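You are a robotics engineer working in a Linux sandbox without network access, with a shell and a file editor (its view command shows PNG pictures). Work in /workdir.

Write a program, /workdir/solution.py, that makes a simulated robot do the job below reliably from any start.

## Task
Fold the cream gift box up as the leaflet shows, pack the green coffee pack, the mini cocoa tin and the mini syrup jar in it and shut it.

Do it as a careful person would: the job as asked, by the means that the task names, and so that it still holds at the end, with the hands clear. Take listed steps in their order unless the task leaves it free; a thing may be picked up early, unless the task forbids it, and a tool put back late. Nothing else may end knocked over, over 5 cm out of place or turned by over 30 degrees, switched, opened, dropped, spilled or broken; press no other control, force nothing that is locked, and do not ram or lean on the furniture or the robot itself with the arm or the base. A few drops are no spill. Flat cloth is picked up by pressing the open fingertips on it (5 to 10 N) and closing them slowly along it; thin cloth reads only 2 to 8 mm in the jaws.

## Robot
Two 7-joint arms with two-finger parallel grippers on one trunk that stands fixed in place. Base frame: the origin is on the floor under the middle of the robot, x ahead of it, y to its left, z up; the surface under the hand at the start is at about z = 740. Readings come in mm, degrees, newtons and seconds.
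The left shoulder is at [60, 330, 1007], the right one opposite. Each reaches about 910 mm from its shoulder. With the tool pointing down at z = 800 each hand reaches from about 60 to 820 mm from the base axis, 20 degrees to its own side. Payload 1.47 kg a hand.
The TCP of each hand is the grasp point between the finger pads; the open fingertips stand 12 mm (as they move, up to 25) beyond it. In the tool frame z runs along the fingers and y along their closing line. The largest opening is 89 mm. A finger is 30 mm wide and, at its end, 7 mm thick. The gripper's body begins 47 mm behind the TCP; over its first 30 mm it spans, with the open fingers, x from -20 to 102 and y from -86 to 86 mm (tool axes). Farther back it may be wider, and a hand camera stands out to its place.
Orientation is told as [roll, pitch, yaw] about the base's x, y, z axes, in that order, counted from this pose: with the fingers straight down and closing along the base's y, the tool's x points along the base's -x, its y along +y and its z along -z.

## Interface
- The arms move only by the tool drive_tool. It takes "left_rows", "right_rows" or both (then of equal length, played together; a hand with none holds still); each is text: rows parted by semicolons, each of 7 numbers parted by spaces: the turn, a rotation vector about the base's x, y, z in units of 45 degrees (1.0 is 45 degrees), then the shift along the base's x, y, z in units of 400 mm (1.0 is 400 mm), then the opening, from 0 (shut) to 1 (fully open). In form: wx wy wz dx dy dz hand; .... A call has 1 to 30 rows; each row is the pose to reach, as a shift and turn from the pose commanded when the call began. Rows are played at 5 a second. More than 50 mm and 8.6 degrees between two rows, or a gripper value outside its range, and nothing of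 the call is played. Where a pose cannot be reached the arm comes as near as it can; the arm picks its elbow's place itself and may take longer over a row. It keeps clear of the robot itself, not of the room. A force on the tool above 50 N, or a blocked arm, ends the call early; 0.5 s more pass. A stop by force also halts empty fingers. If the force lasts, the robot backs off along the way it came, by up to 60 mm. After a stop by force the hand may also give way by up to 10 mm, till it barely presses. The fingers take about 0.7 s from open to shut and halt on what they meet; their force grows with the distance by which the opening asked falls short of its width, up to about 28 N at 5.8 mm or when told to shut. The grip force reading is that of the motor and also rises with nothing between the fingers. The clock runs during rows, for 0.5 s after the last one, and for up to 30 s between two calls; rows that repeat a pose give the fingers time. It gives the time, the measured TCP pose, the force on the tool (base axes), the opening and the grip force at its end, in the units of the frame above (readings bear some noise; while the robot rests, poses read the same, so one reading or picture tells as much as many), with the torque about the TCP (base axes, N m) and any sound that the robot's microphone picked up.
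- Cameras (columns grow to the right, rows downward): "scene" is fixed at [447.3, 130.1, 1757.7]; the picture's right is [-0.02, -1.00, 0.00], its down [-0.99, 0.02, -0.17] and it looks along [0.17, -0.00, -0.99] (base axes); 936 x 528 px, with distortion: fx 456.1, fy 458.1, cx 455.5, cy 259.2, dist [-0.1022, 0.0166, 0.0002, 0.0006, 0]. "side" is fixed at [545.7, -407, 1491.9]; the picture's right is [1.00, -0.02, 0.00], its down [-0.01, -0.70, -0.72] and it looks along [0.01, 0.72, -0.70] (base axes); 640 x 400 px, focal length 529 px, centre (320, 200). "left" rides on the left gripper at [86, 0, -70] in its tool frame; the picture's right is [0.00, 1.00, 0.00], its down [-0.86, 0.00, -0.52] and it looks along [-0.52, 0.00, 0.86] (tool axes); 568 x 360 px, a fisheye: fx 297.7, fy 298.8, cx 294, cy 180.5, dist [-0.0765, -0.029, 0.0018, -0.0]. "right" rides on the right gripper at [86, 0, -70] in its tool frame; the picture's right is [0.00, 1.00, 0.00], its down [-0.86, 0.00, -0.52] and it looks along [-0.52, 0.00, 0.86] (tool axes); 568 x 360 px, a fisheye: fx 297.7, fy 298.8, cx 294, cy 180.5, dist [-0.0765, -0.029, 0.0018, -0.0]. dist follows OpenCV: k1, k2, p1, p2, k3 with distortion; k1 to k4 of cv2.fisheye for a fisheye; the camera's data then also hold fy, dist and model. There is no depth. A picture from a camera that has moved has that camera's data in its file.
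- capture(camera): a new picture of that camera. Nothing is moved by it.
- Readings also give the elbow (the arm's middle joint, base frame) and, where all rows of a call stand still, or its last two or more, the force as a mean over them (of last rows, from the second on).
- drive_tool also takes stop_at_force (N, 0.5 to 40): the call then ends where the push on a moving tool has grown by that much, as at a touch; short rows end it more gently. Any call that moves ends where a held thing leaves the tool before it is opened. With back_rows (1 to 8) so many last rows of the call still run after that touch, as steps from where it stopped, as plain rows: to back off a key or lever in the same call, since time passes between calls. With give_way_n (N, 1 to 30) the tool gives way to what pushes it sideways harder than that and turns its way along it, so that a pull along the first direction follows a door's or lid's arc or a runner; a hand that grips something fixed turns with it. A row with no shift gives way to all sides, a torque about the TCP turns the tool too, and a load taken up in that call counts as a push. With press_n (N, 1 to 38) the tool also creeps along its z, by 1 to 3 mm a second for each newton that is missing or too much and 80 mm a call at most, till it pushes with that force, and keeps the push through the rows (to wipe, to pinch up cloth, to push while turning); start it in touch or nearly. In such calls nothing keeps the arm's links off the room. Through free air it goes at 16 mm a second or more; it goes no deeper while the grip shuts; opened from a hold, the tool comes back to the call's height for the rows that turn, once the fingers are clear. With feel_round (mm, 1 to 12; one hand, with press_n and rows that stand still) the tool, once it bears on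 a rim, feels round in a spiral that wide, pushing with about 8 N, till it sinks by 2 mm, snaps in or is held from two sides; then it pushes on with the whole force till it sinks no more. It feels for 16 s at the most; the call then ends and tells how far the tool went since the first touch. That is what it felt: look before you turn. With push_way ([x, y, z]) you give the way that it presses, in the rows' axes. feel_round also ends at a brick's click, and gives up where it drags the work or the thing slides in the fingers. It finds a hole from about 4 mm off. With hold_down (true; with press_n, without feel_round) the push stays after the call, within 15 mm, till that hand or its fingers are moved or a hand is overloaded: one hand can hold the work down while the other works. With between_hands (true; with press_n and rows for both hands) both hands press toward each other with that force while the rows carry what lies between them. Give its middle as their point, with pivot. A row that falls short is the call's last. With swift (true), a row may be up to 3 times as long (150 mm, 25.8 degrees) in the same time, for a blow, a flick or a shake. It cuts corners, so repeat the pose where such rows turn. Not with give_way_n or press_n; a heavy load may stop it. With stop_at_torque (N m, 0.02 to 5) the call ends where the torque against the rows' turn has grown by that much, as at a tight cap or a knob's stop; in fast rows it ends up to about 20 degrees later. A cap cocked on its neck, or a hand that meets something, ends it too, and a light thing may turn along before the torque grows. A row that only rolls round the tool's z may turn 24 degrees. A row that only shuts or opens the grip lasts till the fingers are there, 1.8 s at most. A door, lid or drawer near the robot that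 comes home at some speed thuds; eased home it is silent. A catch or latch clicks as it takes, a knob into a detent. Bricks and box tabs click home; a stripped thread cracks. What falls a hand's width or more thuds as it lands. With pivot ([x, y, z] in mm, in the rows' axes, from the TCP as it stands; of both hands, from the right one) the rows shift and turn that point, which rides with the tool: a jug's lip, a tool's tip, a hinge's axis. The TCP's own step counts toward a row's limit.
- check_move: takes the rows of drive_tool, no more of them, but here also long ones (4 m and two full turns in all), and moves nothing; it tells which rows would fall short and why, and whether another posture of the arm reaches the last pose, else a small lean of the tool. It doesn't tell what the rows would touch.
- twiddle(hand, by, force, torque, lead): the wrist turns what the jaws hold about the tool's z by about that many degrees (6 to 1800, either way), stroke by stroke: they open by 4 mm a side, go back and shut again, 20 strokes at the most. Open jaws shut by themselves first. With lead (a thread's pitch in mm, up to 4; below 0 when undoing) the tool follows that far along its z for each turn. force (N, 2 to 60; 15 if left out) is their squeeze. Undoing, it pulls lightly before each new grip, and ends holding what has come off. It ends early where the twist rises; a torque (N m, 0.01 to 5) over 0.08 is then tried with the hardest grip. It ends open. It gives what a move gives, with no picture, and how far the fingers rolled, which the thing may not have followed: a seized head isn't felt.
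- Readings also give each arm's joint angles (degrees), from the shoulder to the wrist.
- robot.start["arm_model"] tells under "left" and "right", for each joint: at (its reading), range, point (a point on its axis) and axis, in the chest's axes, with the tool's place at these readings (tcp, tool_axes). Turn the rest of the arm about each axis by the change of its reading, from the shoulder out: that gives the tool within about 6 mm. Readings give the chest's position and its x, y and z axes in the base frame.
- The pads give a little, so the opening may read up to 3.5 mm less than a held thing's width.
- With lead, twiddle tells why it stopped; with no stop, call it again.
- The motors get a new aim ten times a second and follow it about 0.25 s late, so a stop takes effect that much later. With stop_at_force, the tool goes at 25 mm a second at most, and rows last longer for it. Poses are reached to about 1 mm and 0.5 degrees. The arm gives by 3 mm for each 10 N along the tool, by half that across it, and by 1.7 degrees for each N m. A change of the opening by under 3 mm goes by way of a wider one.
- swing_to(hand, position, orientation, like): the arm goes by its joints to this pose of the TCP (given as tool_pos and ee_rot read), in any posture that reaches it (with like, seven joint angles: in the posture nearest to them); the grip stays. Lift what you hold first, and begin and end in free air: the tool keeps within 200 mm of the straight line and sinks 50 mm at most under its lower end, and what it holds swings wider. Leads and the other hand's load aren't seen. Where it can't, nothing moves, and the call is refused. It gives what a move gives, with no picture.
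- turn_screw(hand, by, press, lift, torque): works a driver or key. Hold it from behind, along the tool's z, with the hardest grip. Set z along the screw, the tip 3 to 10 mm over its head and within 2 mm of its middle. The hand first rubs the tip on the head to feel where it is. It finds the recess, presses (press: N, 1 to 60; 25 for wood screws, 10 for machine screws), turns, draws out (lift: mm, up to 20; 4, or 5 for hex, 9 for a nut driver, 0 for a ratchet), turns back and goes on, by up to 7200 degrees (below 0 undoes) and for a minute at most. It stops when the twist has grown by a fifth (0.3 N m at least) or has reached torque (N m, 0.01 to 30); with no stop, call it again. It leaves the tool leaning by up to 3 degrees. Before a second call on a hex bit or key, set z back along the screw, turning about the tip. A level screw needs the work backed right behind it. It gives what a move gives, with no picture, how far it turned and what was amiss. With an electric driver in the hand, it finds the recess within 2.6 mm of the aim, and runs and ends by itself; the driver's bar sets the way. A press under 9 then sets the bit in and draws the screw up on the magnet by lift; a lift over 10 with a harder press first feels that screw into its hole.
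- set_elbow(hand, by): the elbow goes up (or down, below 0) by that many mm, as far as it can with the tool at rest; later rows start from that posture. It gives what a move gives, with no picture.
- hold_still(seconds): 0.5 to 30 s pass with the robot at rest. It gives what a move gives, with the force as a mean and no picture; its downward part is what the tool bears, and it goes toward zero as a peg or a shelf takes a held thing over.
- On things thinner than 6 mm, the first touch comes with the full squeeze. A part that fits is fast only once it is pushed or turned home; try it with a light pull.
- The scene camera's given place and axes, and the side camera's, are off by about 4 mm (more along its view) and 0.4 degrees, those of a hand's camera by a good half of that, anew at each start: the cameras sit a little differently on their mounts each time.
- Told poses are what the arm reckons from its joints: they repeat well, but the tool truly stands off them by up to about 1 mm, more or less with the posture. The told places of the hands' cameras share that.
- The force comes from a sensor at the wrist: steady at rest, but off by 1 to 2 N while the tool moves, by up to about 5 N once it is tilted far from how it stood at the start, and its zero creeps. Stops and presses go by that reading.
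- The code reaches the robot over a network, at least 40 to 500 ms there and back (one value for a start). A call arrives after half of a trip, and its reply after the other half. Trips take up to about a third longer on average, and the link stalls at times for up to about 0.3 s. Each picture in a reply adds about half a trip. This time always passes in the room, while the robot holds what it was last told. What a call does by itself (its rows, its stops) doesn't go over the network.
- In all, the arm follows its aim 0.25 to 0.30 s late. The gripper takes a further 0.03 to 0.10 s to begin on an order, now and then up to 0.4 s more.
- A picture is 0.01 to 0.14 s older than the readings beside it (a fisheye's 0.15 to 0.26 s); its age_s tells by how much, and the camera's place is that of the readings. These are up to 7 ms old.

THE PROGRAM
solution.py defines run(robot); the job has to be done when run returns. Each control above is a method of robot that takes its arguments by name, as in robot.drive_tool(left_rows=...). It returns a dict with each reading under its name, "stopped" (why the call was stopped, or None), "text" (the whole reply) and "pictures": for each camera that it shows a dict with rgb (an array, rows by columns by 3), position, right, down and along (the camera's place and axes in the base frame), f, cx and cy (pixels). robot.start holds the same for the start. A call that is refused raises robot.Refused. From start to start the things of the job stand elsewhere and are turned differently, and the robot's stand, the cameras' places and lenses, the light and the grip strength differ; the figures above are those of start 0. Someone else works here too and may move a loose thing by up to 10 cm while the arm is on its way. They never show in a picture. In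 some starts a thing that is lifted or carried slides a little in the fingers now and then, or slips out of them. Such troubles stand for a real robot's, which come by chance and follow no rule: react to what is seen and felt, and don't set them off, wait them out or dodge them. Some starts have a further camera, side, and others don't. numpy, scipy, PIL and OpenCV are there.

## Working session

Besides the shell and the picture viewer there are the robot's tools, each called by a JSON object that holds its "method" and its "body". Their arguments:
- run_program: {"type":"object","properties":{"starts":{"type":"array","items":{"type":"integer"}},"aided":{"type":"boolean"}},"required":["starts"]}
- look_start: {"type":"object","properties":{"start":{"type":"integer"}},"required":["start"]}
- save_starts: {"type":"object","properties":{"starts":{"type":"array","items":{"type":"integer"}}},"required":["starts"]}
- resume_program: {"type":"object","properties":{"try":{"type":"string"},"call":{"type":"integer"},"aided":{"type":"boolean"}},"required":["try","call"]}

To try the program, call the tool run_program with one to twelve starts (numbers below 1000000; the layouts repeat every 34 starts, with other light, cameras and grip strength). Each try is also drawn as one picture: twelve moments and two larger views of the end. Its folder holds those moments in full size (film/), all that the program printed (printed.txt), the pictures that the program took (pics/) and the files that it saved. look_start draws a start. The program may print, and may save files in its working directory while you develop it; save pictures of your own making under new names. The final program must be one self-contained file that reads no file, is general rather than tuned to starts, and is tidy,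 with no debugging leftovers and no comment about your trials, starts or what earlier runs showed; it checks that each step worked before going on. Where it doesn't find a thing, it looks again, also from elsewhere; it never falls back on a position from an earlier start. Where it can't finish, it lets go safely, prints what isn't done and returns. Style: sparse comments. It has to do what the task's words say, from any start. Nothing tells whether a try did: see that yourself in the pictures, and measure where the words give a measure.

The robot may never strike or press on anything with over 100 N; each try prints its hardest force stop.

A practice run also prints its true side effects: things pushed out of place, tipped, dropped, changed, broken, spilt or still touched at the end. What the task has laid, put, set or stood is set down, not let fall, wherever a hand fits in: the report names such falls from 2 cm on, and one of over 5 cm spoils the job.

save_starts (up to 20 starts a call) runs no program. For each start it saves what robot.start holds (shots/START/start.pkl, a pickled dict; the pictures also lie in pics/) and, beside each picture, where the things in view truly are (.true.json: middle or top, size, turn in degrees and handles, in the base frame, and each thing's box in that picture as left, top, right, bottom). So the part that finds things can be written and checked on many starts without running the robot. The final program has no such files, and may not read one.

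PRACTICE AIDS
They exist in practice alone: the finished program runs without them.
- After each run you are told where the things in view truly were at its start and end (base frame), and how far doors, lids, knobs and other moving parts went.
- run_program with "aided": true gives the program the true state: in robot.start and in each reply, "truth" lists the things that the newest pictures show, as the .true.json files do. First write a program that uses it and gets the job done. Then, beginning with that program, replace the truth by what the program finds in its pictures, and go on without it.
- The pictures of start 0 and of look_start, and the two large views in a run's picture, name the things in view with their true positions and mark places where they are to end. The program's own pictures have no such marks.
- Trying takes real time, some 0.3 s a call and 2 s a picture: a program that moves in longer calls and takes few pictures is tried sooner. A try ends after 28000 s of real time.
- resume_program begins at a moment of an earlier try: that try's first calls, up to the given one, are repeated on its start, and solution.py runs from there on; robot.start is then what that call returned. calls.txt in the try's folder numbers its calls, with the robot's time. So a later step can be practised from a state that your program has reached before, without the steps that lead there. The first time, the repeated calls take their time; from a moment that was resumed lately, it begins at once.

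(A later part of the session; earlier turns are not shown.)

View /workdir/tmp/a.png

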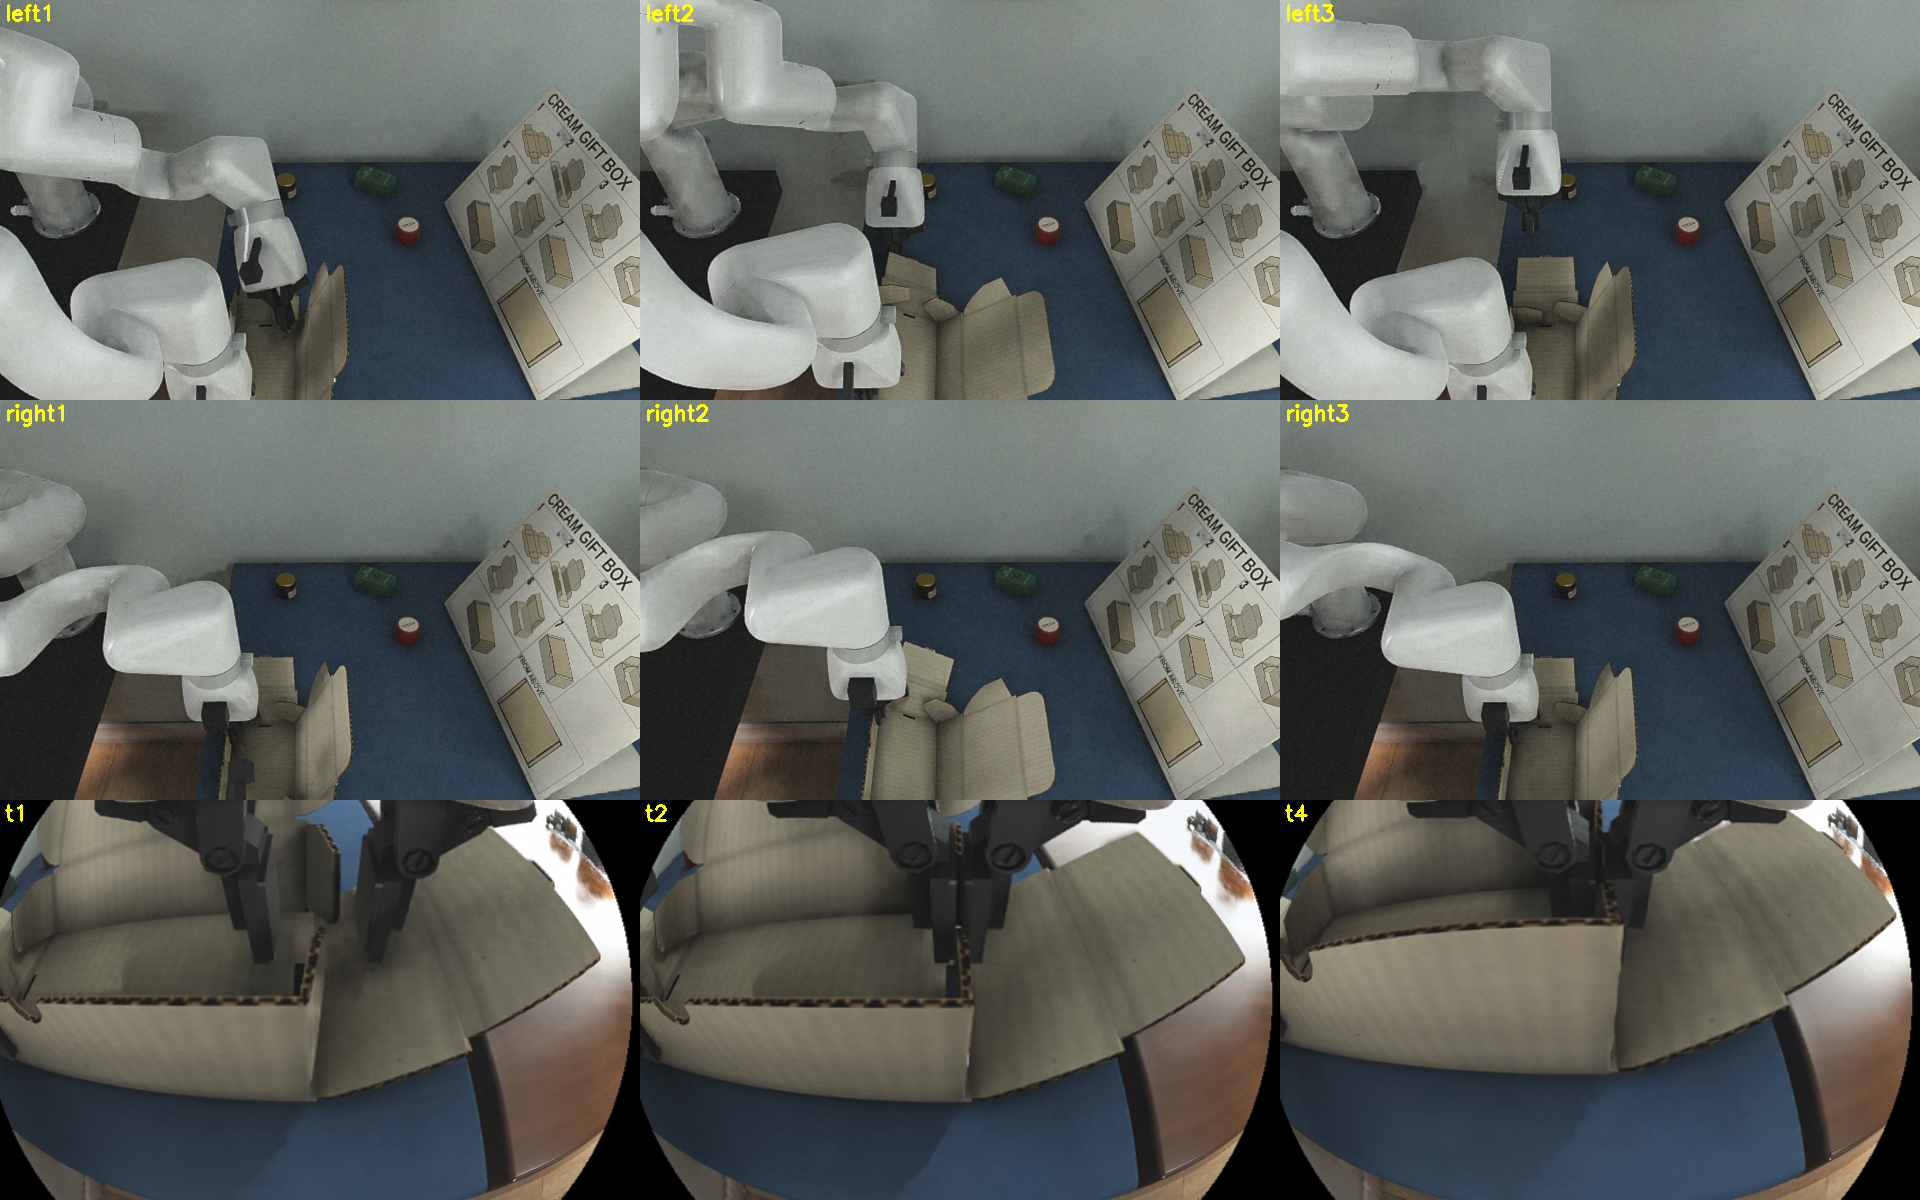

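```bash
cd /workdir; ls; cat mk.sh last.sh; wc -l dev/*; cat dev/core.py
```

```text
__pycache__
dev
last.sh
mk.sh
pics
runs
shots
solution.py
start0
tmp
#!/bin/bash
cd /workdir; cat dev/core.py dev/steps.py dev/shim.py - > solution.py; python3 -m py_compile solution.py
#!/bin/bash
cd /workdir/runs; d=$(ls | sort -n | tail -1); echo $d; cd $d; cut -c1-${W:-260} log.txt | tail -${N:-80}; tail -5 printed.txt
[ $# -gt 0 ] && python3 - "$@" <<'P'
import cv2,sys,numpy as np,os
ims=[]
for n in sys.argv[1:]:
    if not os.path.exists(n+'.png'): continue
    i=cv2.imread(n+'.png')
    if i.shape[0]==360: i=i[::-1,::-1]
    if i.shape[0]==528: i=i[100:400,230:710]
    i=cv2.resize(i,(640,400)).copy(); cv2.putText(i,n,(5,20),0,.7,(0,255,255),2); ims.append(i)
if not ims: sys.exit()
c=2 if len(ims)<=4 else 3
while len(ims)%c: ims.append(ims[0]*0)
cv2.imwrite('/workdir/tmp/a.png',np.vstack([np.hstack(ims[k:k+c]) for k in range(0,len(ims),c)]))
P
true
  341 dev/core.py
  173 dev/lib0.py
   47 dev/shim.py
  210 dev/steps.py
  771 total
import cv2
import numpy as np
from scipy import ndimage, optimize
from scipy.spatial.transform import Rotation

X, Y, Z = np.eye(3)
DOWN = np.diag([-1., 1., -1.])
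HANDS = ('left', 'right')
SIDE = {'left': 1, 'right': -1}
HAND = {1: 'left', -1: 'right'}
OTHER = {'left': 'right', 'right': 'left'}
TABLE = 740.
SPAN = 88.7


class Trouble(Exception):
    pass


def unit(v):
    v = np.asarray(v, float)
    return v / np.linalg.norm(v)


def rot(axis, deg):
    return Rotation.from_rotvec(unit(axis) * np.radians(deg)).as_matrix()


def rotvec(R):
    return Rotation.from_matrix(R).as_rotvec()


def wrap(deg):
    return (deg + 180) % 360 - 180


def sin(deg):
    return np.sin(np.radians(deg))


def cos(deg):
    return np.cos(np.radians(deg))


def tool(fingers, camera):
    """Tool orientation from the way the fingers point and the side the camera is on."""
    z = unit(fingers)
    x = unit(camera - z * (camera @ z))
    return np.stack([x, np.cross(z, x), z], 1)


def tip(gap, x=0., y=0.):
    """A point level with the fingertips, in the tool frame."""
    return np.array([x, y, np.interp(gap / SPAN, [0, .25, .5, .75, 1], [23.7, 24.6, 23.3, 19, 11.7])])


class Frame:
    def __init__(self, o, R):
        self.o, self.R = np.asarray(o, float), R

    @staticmethod
    def flat(x, y, yaw):
        return Frame([x, y, TABLE], rot(Z, yaw))

    @property
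    def yaw(self):
        return np.degrees(np.arctan2(self.R[1, 0], self.R[0, 0]))

    def out(self, p):
        return self.o + np.asarray(p, float) @ self.R.T

    def into(self, p):
        return (np.asarray(p, float) - self.o) @ self.R

    def sub(self, p, R=np.eye(3)):
        return Frame(self.out(p), self.R @ R)

    def at(self, p, R, gap, point=None):
        """The pose (TCP, orientation, gap) that puts a point of the tool, by default its tip, at p."""
        R = self.R @ R
        return self.out(p) - R @ (tip(gap) if point is None else point), R, gap


WORLD = Frame(np.zeros(3), np.eye(3))


def shifted(pose, by, gap=None):
    return pose[0] + by, pose[1], pose[2] if gap is None else gap


def backed(pose, mm, gap=None):
    return shifted(pose, -mm * pose[1][:, 2], gap)


def between(a, b, k):
    turn = Rotation.from_rotvec(rotvec(b[1] @ a[1].T) * k).as_matrix()
    return a[0] + (b[0] - a[0]) * k, turn @ a[1], a[2] + (b[2] - a[2]) * k


def rows_needed(a, b, step, turn):
    return int(max(np.linalg.norm(b[0] - a[0]) / step, np.degrees(np.linalg.norm(rotvec(b[1] @ a[1].T))) / turn,
                   abs(b[2] - a[2]) / max(step, 4), 1e-3) - 1e-6) + 1


def dense(path, step, turn):
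    out = []
    for a, b in zip(path, path[1:]):
        n = rows_needed(a, b, step, turn)
        out += [between(a, b, (k + 1) / n) for k in range(n)]
    return out


class Arm:
    RADII = np.array([56, 56, 58, 56, 52, 54, 50, 30, 46, 56, 54, 50, 54, 28, 22.])
    LINKS = 11

    def __init__(self, model, chest, side):
        self.side = side
        self.axes = np.array([unit(a) for a in model['axis']])
        self.points = np.array(model['point']) + chest
        self.zero = np.array(model['at'])
        self.tcp = np.array(model['tcp']) + chest
        self.R = Rotation.from_matrix(np.array(model['tool_axes']).T).as_matrix()
        self.low, self.high = np.array(model['range']).T
        self.K = np.array([np.cross(np.eye(3), a) for a in self.axes])
        self.KK = self.K @ self.K

    def fk(self, q):
        d = (q - self.zero)[:, None, None]
        R, t, P, A = np.eye(3), np.zeros(3), [], []
        for a, p, Q in zip(self.axes, self.points, np.eye(3) + sin(d) * self.K + (1 - cos(d)) * self.KK):
            P.append(R @ p + t)
            A.append(R @ a)
            R = R @ Q
            t = P[-1] - R @ p
        return R @ self.tcp + t, R @ self.R, np.array(P), np.array(A)

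    def ik(self, q, p, R, tries=12):
        """Least joint motion from q, as the rows are played. Gives the joints, the miss and the free direction."""
        for _ in range(tries):
            t, Q, P, A = self.fk(q)
            D = R @ Q.T
            e = np.r_[(p - t) / 300, D[2, 1] - D[1, 2], D[0, 2] - D[2, 0], D[1, 0] - D[0, 1]] * [1, 1, 1, .5, .5, .5]
            J = np.vstack([np.cross(A, t - P).T / 300, A.T])
            if np.abs(e).max() < 2e-3:
                break
            d = J.T @ np.linalg.solve(J @ J.T + 1e-4 * np.eye(6), e)
            q = q + np.degrees(d * min(1, .3 / np.abs(d).max()))
        return q, np.abs(e).max() * 300, J

    def postures(self, p, R):
        """Postures that reach a pose: elbow up, then swung round to either side."""
        sign = np.sign(self.axes[0, 2])
        w = p - R[:, 2] * 247 - self.points[0]
        q = np.array([sign * np.degrees(np.arctan2(w[1], w[0])), 20, 0, 100, 0, 60, 0])
        for pose in dense([(*self.fk(q)[:2], 0), (p, R, 0)], 60, 20):
            q, miss, J = self.ik(q, *pose[:2])
        found = [q]
        for way in (1, -1):
            q, last = found[0], way * np.array([1., 0, -1, 0, 0, 0, 0])
            for k in range(10):
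                free = np.linalg.svd(self.ik(q, p, R)[2])[2][-1]
                last = free * np.sign(free @ last)
                q = self.ik(q + 14 * last, p, R)[0]
                found += [q] * (k % 2)
        return [wrap(q) for q in found] if miss < 2 else []

    def spheres(self, q):
        """The links as spheres; the housings of elbow and wrist stand out to the arm's own side."""
        t, R, P, A = self.fk(q)
        upper, fore = P[3] - P[1], A[4] * ((P[3] - P[5]) @ A[4])
        elbow, wrist = self.side * A[3], self.side * A[5]
        return np.array([P[1] + .35 * upper + 20 * elbow, P[1] + .7 * upper, P[3], P[3] + 68 * elbow,
                         P[5] + fore + 50 * elbow, P[5] + .75 * fore + 10 * elbow, P[5] + .48 * fore,
                         P[5] + .22 * fore + 70 * wrist, P[5] + 58 * wrist, P[5], t - 235 * R[:, 2],
                         t - 150 * R[:, 2], t - 80 * R[:, 2], t + R @ [86, 0, -70], t - 5 * R[:, 2]])


class Rig:
    def __init__(self, robot):
        self.robot, self.reply = robot, robot.start
        chest = np.array(robot.start['chest position'])
        self.arm = {h: Arm(robot.start['arm_model'][h], chest, SIDE[h]) for h in HANDS}
        self.cmd = {h: (*self.pose(h), min(self.gap(h), SPAN)) for h in HANDS}
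        self.wall, self.leaflet = 480., 650.

    def pose(self, h):
        R = Rotation.from_euler('xyz', self.reply[h + '_ee_rot'], degrees=True).as_matrix() @ DOWN
        return np.array(self.reply[h + '_tool_pos'], float), R

    def point(self, h, point):
        p, R = self.pose(h)
        return p + R @ point

    def gap(self, h):
        return self.reply[h + '_finger_gap']

    def force(self, h):
        return np.array(self.reply[h + '_force'], float)

    def joints(self, h):
        return np.array(self.reply[h + '_joint angles'], float)

    def play(self, paths, step=45., turn=8., **options):
        """Moves one hand, or both in step, through lists of poses."""
        paths = {h: [self.cmd[h]] + list(path) for h, path in paths.items()}
        rows = {h: [] for h in paths}
        for i in range(max(map(len, paths.values())) - 1):
            legs = {h: (p[min(i, len(p) - 1)], p[min(i + 1, len(p) - 1)]) for h, p in paths.items()}
            n = max(rows_needed(*leg, step, turn) for leg in legs.values())
            for h, leg in legs.items():
                rows[h] += [between(*leg, (k + 1) / n) for k in range(n)]
        for i in range(0, len(rows[h]), 30):
            part = {h: r[i:i + 30] for h, r in rows.items()}
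            self.reply = self.robot.drive_tool(**{h + '_rows': self.text(h, r) for h, r in part.items()}, **options)
            stopped = self.reply['stopped']
            for h, r in part.items():
                self.cmd[h] = (*self.pose(h), r[-1][2]) if stopped or options else r[-1]
            if stopped and not options:
                raise Trouble('a move was stopped: ' + stopped)
            if stopped:
                return True
            for h in part:
                if np.linalg.norm(self.pose(h)[0] - self.cmd[h][0]) > 22:
                    self.cmd[h] = (*self.pose(h), self.cmd[h][2])
                    raise Trouble('the %s hand fell short' % h)
        return False

    def text(self, h, rows):
        p0, R0, _ = self.cmd[h]
        return ';'.join(' '.join('%.5f' % v for v in (*np.degrees(rotvec(R @ R0.T)) / 45, *(p - p0) / 400,
                                                      np.clip(gap / SPAN, 0, 1))) for p, R, gap in rows)

    def go(self, h, *path, **options):
        return self.play({h: path}, **options)

    def move(self, h, by, **options):
        return self.go(h, shifted(self.cmd[h], by), **options)

    def grip(self, h, gap):
        self.cmd[h] = shifted(self.cmd[h], 0, gap)
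        self.go(h, self.cmd[h])
        return self.gap(h)

    def feel(self, h, way, force, far, step):
        """Steps along a direction until the push, read at rest, has grown by force."""
        rest = self.force(h)
        for _ in range(int(far / step) + 1):
            self.move(h, way * step)
            push = (rest - self.force(h)) @ way
            if push >= force:
                return push
        return None

    def press(self, h, force):
        """Bears down on what lies just under the hand, with no sideways load."""
        rest = self.force(h)
        if self.feel(h, -Z, 3, 12, 2.) is None:
            raise Trouble('nothing to press on')
        for _ in range(5):
            f = self.force(h) - rest
            if abs(f[2] - force) < 3.5 and np.hypot(*f[:2]) < 3:
                break
            self.move(h, np.clip([f[0] / 2.2, f[1] / 2.2, (f[2] - force) / 2.6], -5, 5), step=2.5)

    def room(self, h, q, others):
        """The least clearance (mm) of a posture from joint limits, the wall, the table, the leaflet and the other arm."""
        arm = self.arm[h]
        c, r, n = arm.spheres(q), arm.RADII, arm.LINKS
        apart = np.linalg.norm(c[:, None] - others[None], axis=2) - r[:, None] - r[None]
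        apart[n:, n:] += 35
        leaflet = np.maximum(self.leaflet + .4 * (c[:, 2] - TABLE) - c[:, 0], c[:, 2] - TABLE - 230) - r
        return min(3 * np.minimum(q - arm.low, arm.high - q).min(), self.wall - (c[:, 1] + r).max(),
                   (c[:n, 2] - r[:n]).min() - TABLE, leaflet.min() + 25, apart.min())

    def rehearse(self, h, q, path, others, floor=-np.inf):
        """The least clearance along a path of poses played from a posture, and the posture at its end."""
        least = np.inf
        for pose in dense(path, 60, 15):
            q, miss, _ = self.arm[h].ik(q, *pose[:2])
            least = min(least, self.room(h, q, others) if miss < 2 else -500)
            if least < max(floor, -499):
                break
        return least, q

    def best_posture(self, h, now, path, others):
        """The posture to swing to for a path, and the clearance that it leaves."""
        best = (-np.inf, -np.inf, None)
        for q in self.arm[h].postures(*path[0][:2]):
            cost = .08 * np.abs(q - now)[:6].max()
            least = min(self.room(h, now + k * (q - now), others) for k in np.linspace(.15, 1, 7))
            if least - cost > best[0]:
                least = min(least, self.rehearse(h, q, path, others, best[0] + cost)[0])
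                best = max(best, (min(least, 50) - cost, least, q), key=lambda b: b[0])
        return best[1:]

    def high(self, h, pose):
        """A pose of the same orientation above everything on the table, on the hand's own side."""
        wrist = pose[0] - 200 * pose[1][:, 2]
        wrist[0] = np.clip(wrist[0], 280, 430)
        wrist[1] = np.clip(wrist[1], 170, min(330, self.wall - 190)) if h == 'left' else np.clip(wrist[1], -380, -130)
        p = wrist + 200 * pose[1][:, 2]
        p[2] = max(p[2], TABLE + 240)
        return p, pose[1], pose[2]

    def arch(self, h, a, b, clear):
        """From one pose over to another, no lower than a given height above the table."""
        def up(pose):
            return shifted(pose, Z * max(0, TABLE + clear - pose[0][2]))
        return [up(a), up(b), b]

    def enter(self, h, path, clear=150):
        """Brings the hand to the first pose of a path, in a posture that suits the whole path."""
        others = self.arm[OTHER[h]].spheres(self.joints(OTHER[h]))
        now = self.cmd[h]
        direct = self.arch(h, now, path[0], clear)
        least, _ = self.rehearse(h, self.joints(h), [now] + direct + path[1:], others)
        if least < 20:
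            end = self.high(h, path[0])
            way_out, way_in = self.arch(h, now, self.high(h, now), clear), self.arch(h, end, path[0], clear)
            _, q = self.rehearse(h, self.joints(h), [now] + way_out, others)
            swung, q = self.best_posture(h, q, [end] + way_in + path[1:], others)
            if swung > least + 5:
                self.go(h, *way_out)
                self.swing(h, end, q)
                direct, least = way_in, swung
        print('   enter',h,round(least))
        if least < -10:
            raise Trouble('the %s arm has no room for its next move' % h)
        self.go(h, *direct)

    def swing(self, h, pose, q):
        angles = Rotation.from_matrix(pose[1] @ DOWN.T).as_euler('xyz', degrees=True)
        self.reply = self.robot.swing_to(hand=h, position=pose[0].tolist(), orientation=angles.tolist(), like=q.tolist())
        self.cmd[h] = (pose[0], pose[1], self.cmd[h][2])
        if self.reply['stopped']:
            self.cmd[h] = (*self.pose(h), self.cmd[h][2])
            raise Trouble('a swing was stopped: ' + self.reply['stopped'])

    def look(self, camera):
        return self.robot.capture(camera=camera)['pictures'][camera]
```

```bash
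cd /workdir; cat dev/steps.py; cat dev/shim.py
```

```text
# The blank, in the frame of its base: x toward the lid, y to the left. Hinges lie at half the card's thickness.
CARD, HALF_DEPTH, HALF_WIDTH, HEIGHT = 2.6, 51.4, 93.2, 51.1
EAR_HINGE, FLAP, LID, TUCK, WING_HINGE = 90., 108.3, 99.7, 45., 82.


def lowest(R, gap):
    """How far the lowest fingertip corner lies below the tip's middle."""
    return -min((R @ [x, y, 0])[2] for x in (-15, 15) for y in (-gap / 2 - 6, gap / 2 + 6))


def pin_pose(box, x, y, R):
    return box.at([x, y, CARD + 4 + lowest(R, 0)], R, 0)


class Lift:
    """Gets the fingers' narrow sides under the free edge of a flap that lies flat, and raises it.

    One finger drags the edge up by friction, the other stays on the table and then takes it over."""

    def __init__(self, edge, length, gap, camera=-1, first=1, lean=25.):
        self.edge, self.length, self.gap, self.camera, self.first, self.lean = edge, length, gap, camera, first, lean
        self.offset = gap / 2 + 3
        self.level = 0.

    def pose(self, finger, x, z=None, lean=0., yaw=0., roll=0.):
        R = rot(Y, -lean) @ rot(Z, yaw * self.first) @ rot(X, roll * self.first) @ tool(-Z, self.camera * X)
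        y = finger * self.first * self.offset
        corner = tip(self.gap, 15 * self.camera, -y * self.camera)
        floor = self.level + lowest(R, self.gap) + (R @ (corner - tip(self.gap)))[2]
        return self.edge.at([x, y, floor if z is None else max(z, floor)], R, self.gap, corner)

    def approach(self):
        return [self.pose(1, -7, 45, yaw=-4), self.pose(1, -7, 3, yaw=-4, roll=-.7)]

    def swap(self, x):
        return [self.pose(1, x + .5 * k / 3, yaw=-4, roll=7.5 * k / 3) for k in (1, 2, 3)] + [
            self.pose(1, x + .5, roll=7.5), self.pose(-1, x + .5, yaw=6, roll=7.5)]

    def arc(self, x, until):
        path = []
        for a in [a for a in (7, 10, 14, 19, 25, 32, 40, 50, 60, 70, 80, 90) if a < until] + [until]:
            lean = np.interp(a, [4, 25, 60, 90], [0, self.lean, self.lean, min(self.lean, 10)])
            under, fade = np.interp(a, [10, 30, 60], [3, 5, 12]), max(0, 1 - a / 40)
            path.append(self.pose(-1, x * (.4 + .6 * fade) + self.length * (1 - cos(a)) + under * sin(lean),
                                  self.level + self.length * sin(a) - under * cos(lean), lean, 6 * fade, 7.5 * fade))
        return path

    def path(self, until):
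        return self.approach() + self.arc(5, until)[1::3]

    def run(self, rig, h, push, until):
        rig.go(h, *self.approach())
        rest, start = rig.force(h), rig.cmd[h][0]
        touch = rig.feel(h, -Z, 1., 7, .8)
        if touch is None:
            raise Trouble('no table beside the flap')
        self.level = 3 - start[2] + rig.cmd[h][0][2] + touch / 3 + .3
        for x in np.arange(-1, 22, 1.5):
            rig.go(h, self.pose(1, x, yaw=-4, roll=-.7), step=2.5)
            f = self.edge.R.T @ (rig.force(h) - rest)
            if -f[0] - .4 * max(f[2], 0) > push:
                break
        else:
            raise Trouble('the edge of the flap was not felt')
        rig.go(h, *self.swap(x), turn=3)
        rig.go(h, *self.arc(x + .5, until), step=9, turn=5)


def front_grip(box, y, angle, camera, gap, roll=0.):
    """Fingers astride the front wall, which stands at the given angle."""
    wall = box.sub([-HALF_DEPTH, y, CARD / 2], rot(Y, angle - 90))
    R = rot(X, roll) @ tool(-Z, camera * Y)
    return wall.at([0, 0, 13 + lowest(R, 0)], R, gap)
def raise_back(rig, box, y):
    """With the front wall in the right hand: creases the back wall's hinge, then bends it well past upright."""
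    def tipped(angle):
        return shifted(front_grip(box, y, 90, -1, 0), box.R @ [1 - cos(angle), 0, sin(angle)] * 2 * HALF_DEPTH)

    leaning = rot(X, -35) @ tool(-Z, X)

    def push(angle, r, below):
        return box.at([HALF_DEPTH + r * cos(angle), 40, r * sin(angle) - below], leaning, 0, tip(0, -15))

    pin = pin_pose(box, 73, 50, rot(Y, 22) @ rot(X, -28) @ tool(-Z, X))
    rig.enter('left', [backed(pin, 60), pin, push(50, 230, 0), push(145, 110, 0)], clear=120)
    rig.go('left', pin)
    rig.press('left', 30)
    st(rig,'pinned','left')
    rig.go('right', *[tipped(a) for a in range(10, 91, 10)], step=18)
    st(rig,'tipped','right'); snap(rig,'side','b1')
    rig.go('right', *[tipped(a) for a in range(80, 39, -10)], step=18)
    st(rig,'tipped','right')
    rig.go('left', backed(rig.cmd['left'], 15), step=8)
    rig.go('left', backed(rig.cmd['left'], 60), push(50, 240, 0))
    rig.go('right', *[tipped(a) for a in (30, 20, 10, 0)], step=18)
    st(rig,'lowered','right'); snap(rig,'side','b2')
    rig.go('left', push(38, 220, 0), push(35, 208, 20), *[push(a, 196, 22) for a in range(40, 61, 10)], step=20)
    st(rig,'push60','left'); snap(rig,'side','c1')
    arc = [(70, 196, 22, 90), (80, 196, 22, 80), (90, 196, 30, 70), (98, 150, 0, 60), (105, 115, 0, 50), (115, 110, 0, 45)]
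    rig.play({'left': [push(*a[:3]) for a in arc], 'right': [front_grip(box, y, a[3], -1, 0) for a in arc]}, step=20, turn=6)
    st(rig,'push115','left'); snap(rig,'side','c2')
    for a in (125,133,138,143,148):
        rig.go('left', push(a, 110, 0), step=12)
        st(rig,'push%d'%a,'left')
    snap(rig,'side','c3')
    rig.go('left', *[push(a, 110, 0) for a in (130,115,100,85)], push(80,150,0), push(75,196,0),push(75,230,0), step=20)
    st(rig,'released','left')
    rig.go('right', front_grip(box, y, 90, -1, 0), turn=6)
    st(rig,'front up','right'); snap(rig,'side','c4')


def leaning(side, camera, lean, toward=0.):
    """The hand leaning out to one side of the box, and toward its front."""
    return rot(Y, -toward) @ rot(X, -side * lean) @ tool(-Z, camera)


def ear_sweep(box, side, end, wall_angle, angles):
    """The shut fingertips push an ear of the front (end -1) or back (end 1) wall round its hinge."""
    hinge = np.array([end * HALF_DEPTH, side * EAR_HINGE, CARD / 2])
    up = np.array([end * cos(wall_angle), 0, sin(wall_angle)])
    inward = np.array([-end * sin(wall_angle), 0, cos(wall_angle)])
    path = []
    for a in angles:
        along, normal = cos(a) * side * Y + sin(a) * inward, cos(a) * inward - sin(a) * side * Y
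        R = leaning(side, -side * Y, 45, np.interp(a, [60, 140], [0, 20]) * (end > 0))
        stand_off = max(normal @ R @ p for x in (-1, 1) for y in (-1, 1) for p in ([15 * x, 6 * y, 0], [8 * x, 13 * y, -10]))
        path.append(box.at(hinge + 20 * up + 30 * along - (stand_off + CARD / 2) * normal, R, 0))
    return path


def tipped(box, side, angle):
    """The hand that holds the front wall, with the base raised about its back edge."""
    return shifted(holding(box, side, 90), box.R @ [1 - cos(angle), 0, sin(angle)] * 2 * HALF_DEPTH)


def holding(box, side, angle, gap=0.):
    return front_grip(box, side * 60, angle, side, gap)


def fold_ears(rig, box, side):
    h = HAND[side]
    R = leaning(side, -side * Y, 45)
    angles = list(range(-20, 141, 20)) + [155]
    rear, front = ear_sweep(box, side, 1, 69, angles), ear_sweep(box, side, -1, 90, angles)
    rig.enter(h, [box.at([95, side * 175, 65], R, 0), rear[0], rear[-1], front[0], front[-1]], clear=215)
    rig.go(h, *rear, step=14)
    st(rig,'rear',h); snap(rig,'side',h+'1')
    rig.go(h, *rear[-2:3:-1], box.at([0, side * 160, 40], R, 0), box.at([-75, side * 160, 40], R, 0), step=25)
    rig.go(h, *front, step=14)
    st(rig,'front',h)
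    rig.go(h, *front[-2:3:-1], box.at([-25, side * 170, 45], R, 0), step=25)


def raise_flap(rig, box, side):
    h = HAND[side]

    def at(v, w, lean):
        return box.at([-22, side * v, w], leaning(side, -side * Y, lean), 0, tip(0, 15))

    rise = [at(HALF_WIDTH + r * cos(a), r * sin(a), lean)
            for a, r, lean in ((22, 97, 45), (34, 96, 45), (47, 96, 42), (60, 97, 36), (74, 97, 30), (88, 97, 25))]
    rig.go(h, at(220, 55, 45), at(218, 26, 45), step=25)
    rig.go(OTHER[h], tipped(box, -side, 16), tipped(box, -side, 32), step=18)
    rig.go(h, at(190, 26, 45), step=15)
    st(rig,'under',h); snap(rig,'side',h+'2')
    rig.go(OTHER[h], holding(box, -side, 58), step=10)
    st(rig,'lowered',h)
    rig.go(h, *rise, step=14)
    st(rig,'risen',h)
    rig.go(h, *rise[-2:1:-1], at(185, 70, 40), at(185, 110, 35), step=25)
    rig.go(OTHER[h], holding(box, -side, 90), turn=6)
    st(rig,'rest',h); snap(rig,'side',h+'3')


def take_front(rig, box, side):
    """Passes the front wall from the other hand to this side's."""
    h = HAND[side]
    astride = holding(box, side, 90, 24)
    rig.enter(h, [backed(astride, 70), astride, holding(box, side, 58), tipped(box, side, 32)], clear=150)
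    rig.go(h, astride, step=25)
    print('took',rig.grip(h, 0))
    rig.grip(OTHER[h], 24)
    rig.go(OTHER[h], backed(rig.cmd[OTHER[h]], 90))
    st(rig,'handed',h)


def take_ears(rig, box, side):
    """Pinches both ears of one side and draws them down, which sets both long walls upright."""
    h = HAND[side]

    def at(u, w, gap, v=EAR_HINGE):
        return box.at([u, side * v, w], leaning(side, -X, 0, 9), gap)

    rig.enter(h, [at(4, 80, 30, 95), at(4, 26, 30), at(-2, 6, 0)], clear=150)
    rig.go(h, at(4, 26, 30, 95), step=20)
    st(rig,'astride',h); snap(rig,h,'t1')
    rig.go(h, at(4, 26, 10), step=4)
    rig.go(h, at(4, 26, 0))
    rig.grip(h,0)
    st(rig,'pinched',h); snap(rig,h,'t2')
    for u, w in ((1.5, 19), (-.5, 12), (-2, 6), (-2, 2), (-2, -2)):
        rig.go(h, at(u, w, 0), step=3)
        snap(rig,'scene','t3')
        st(rig,'drag %s'%box.into(rig.point(h,tip(0))),h)
        if rig.force(h)[2]>33: break
    snap(rig,h,'t4')




# ---- dev shim ----
import builtins, json, time
np.set_printoptions(precision=1,suppress=True,linewidth=200)
_log=open('log.txt','w')
_jl=open('joints.txt','w')
def print(*a): builtins.print(*a,file=_log,flush=True)
MODEL={'left': {'at': [-66.89, -62.67, 31.98, 135.38, 28.77, 101.67, 135.32], 'range': [[-175.0, 175.0], [-116.0, 118.0], [-175.0, 175.0], [-3.0, 181.0], [-175.0, 175.0], [-95.0, 178.0], [-175.0, 175.0]], 'point': [[60.0, 330.0, 0.0], [60.0, 330.0, 0.0], [-42.2, 90.6, 134.5], [-8.6, 98.5, 174.1], [246.7, 297.7, 310.0], [246.7, 297.7, 310.0], [301.0, 350.9, 213.0]], 'axis': [[0.0, 0.0, -1.0], [-0.9198, 0.3925, 0.0], [0.3487, 0.8171, -0.4592], [-0.6847, 0.5566, 0.4705], [-0.6977, -0.6872, -0.2025], [-0.7016, 0.7126, -0.001], [-0.0009, 0.0006, 1.0]], 'slides': [False, False, False, False, False, False, False],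 'tcp': [301.1, 350.8, 63.2], 'tool_axes': [[-1.0, 0.0021, -0.0009], [0.0021, 1.0, -0.0006], [0.0009, -0.0006, -1.0]]}, 'right': {'at': [36.18, 12.6, 6.88, 90.8, -1.54, 76.71, -136.75], 'range': [[-175.0, 175.0], [-116.0, 118.0], [-175.0, 175.0], [-3.0, 181.0], [-175.0, 175.0], [-95.0, 178.0], [-175.0, 175.0]], 'point': [[60.0, -330.0, 0.0], [60.0, -330.0, 0.0], [111.6, -292.3, 285.9], [148.9, -257.2, 274.6], [406.1, -18.1, 271.1], [406.1, -18.1, 271.1], [461.5, 34.0, 174.1]], 'axis': [[0.0, 0.0, 1.0], [-0.5903, 0.8072, 0.0], [0.1761, 0.1288, 0.9759], [-0.6804, 0.7323, 0.0261], [0.7088, 0.6668, -0.2302], [-0.6852, 0.7284, -0.0001], [-0.0001, -0.0003, -1.0]], 'slides': [False, False, False, False, False, False, False], 'tcp': [461.4, 33.9, 24.3], 'tool_axes': [[-1.0, -0.0001, 0.0001], [-0.0001, 1.0, -0.0003], [-0.0001, -0.0003, -1.0]]}}
TRUTH={}; FRESH={}
class Spy:
    def __init__(s,robot):
        s.r=robot; s.start=dict(robot.start); s.start.setdefault('arm_model',MODEL); s.Refused=robot.Refused; s.n=0; s.t=s.start.get('t',0); s.note(s.start)
    def note(s,r):
        s.t=r.get('t',s.t)
        if 'left_joint angles' in r: _jl.write(json.dumps([s.n]+[r[h+k] for h in HANDS for k in('_joint angles','_tool_pos','_ee_rot','_elbow','_force','_finger_gap')])+'\n'); _jl.flush()
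        if r.get('truth'):
            FRESH.clear()
            for t in r['truth']: k=t['name'].replace('cream gift box ',''); TRUTH[k]=FRESH[k]=t
        odd={k:v for k,v in r.items() if k not in('text','truth','pictures','t','stopped','arm_model') and not k.startswith(('left_','right_','chest','stops so far','stopped')) and 'joints allow' not in k}
        if odd or r.get('stopped'): print('   ! call',s.n,(r.get('stopped') or '')[:90],str(odd)[:200])
    def __getattr__(s,name):
        def f(**kw):
            s.n+=1; r=getattr(s.r,name)(**kw); s.note(r)
            if name=='swing_to': print('   swing',kw['hand'],np.array(kw['like']).round(),np.array(r[kw['hand']+'_joint angles']).round(),r['t'])
            return r
        return f
PIV={'front wall':(-51.4,0),'back wall':(51.4,0),'left outer wall':(0,93.2),'right outer wall':(0,-93.2),'cream gift box':(0,0)}
def truebox():
    t=TRUTH['cream gift box']; P=[];Q=[]
    for k,uv in PIV.items():
        if k in FRESH: P.append(uv); Q.append(FRESH[k].get('pivot',FRESH[k]['centre'])[:2])
    yaw=t['yaw']+90
    if len(P)<3: return Frame.flat(*t['centre'][:2],yaw)
    P=np.array(P,float);Q=np.array(Q,float); p=P-P.mean(0); q=Q-Q.mean(0)
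    y2=np.degrees(np.arctan2((p[:,0]*q[:,1]-p[:,1]*q[:,0]).sum(),(p*q).sum())); yaw=yaw+np.clip(wrap(y2-yaw),-.5,.5)*.7
    return Frame.flat(*(Q.mean(0)-rot(Z,yaw)[:2,:2]@P.mean(0)),yaw)
SHORT={'front wall':'F','back wall':'B','lid':'lid','tuck flap':'tuck'}
for s_,S_ in(('left','L'),('right','R')): SHORT.update({s_+' front ear':S_+'fe',s_+' back ear':S_+'be',s_+' outer wall':S_+'o',s_+' wall top':S_+'t',s_+' inner wall':S_+'i',s_+' lid wing':S_+'w'})
def st(rig,tag,h=None,B=None):
    t=TRUTH.get('cream gift box')
    s='%s c%d t%.0f '%(tag,rig.robot.n,rig.robot.t)
    if h: s+='F%s gap%.1f '%(rig.force(h) if B is None else B.R.T@rig.force(h),rig.gap(h))
    if t: s+=' '.join('%s%s%.0f'%(v,'=' if k in FRESH else '~',TRUTH[k]['now']) for k,v in SHORT.items() if k in TRUTH and abs(TRUTH[k]['now'])>1.5)+' box%s %.0f t%s'%([int(c) for c in t['centre']],wrap(t['yaw']+90),t['tilt'])
    print(s)
def snap(rig,c,name):
    p=rig.look(c); cv2.imwrite(name+'.png',p['rgb'][...,::-1]); json.dump({k:(v.tolist() if hasattr(v,'tolist') else v) for k,v in p.items() if k!='rgb'},open(name+'.json','w')); return p
```

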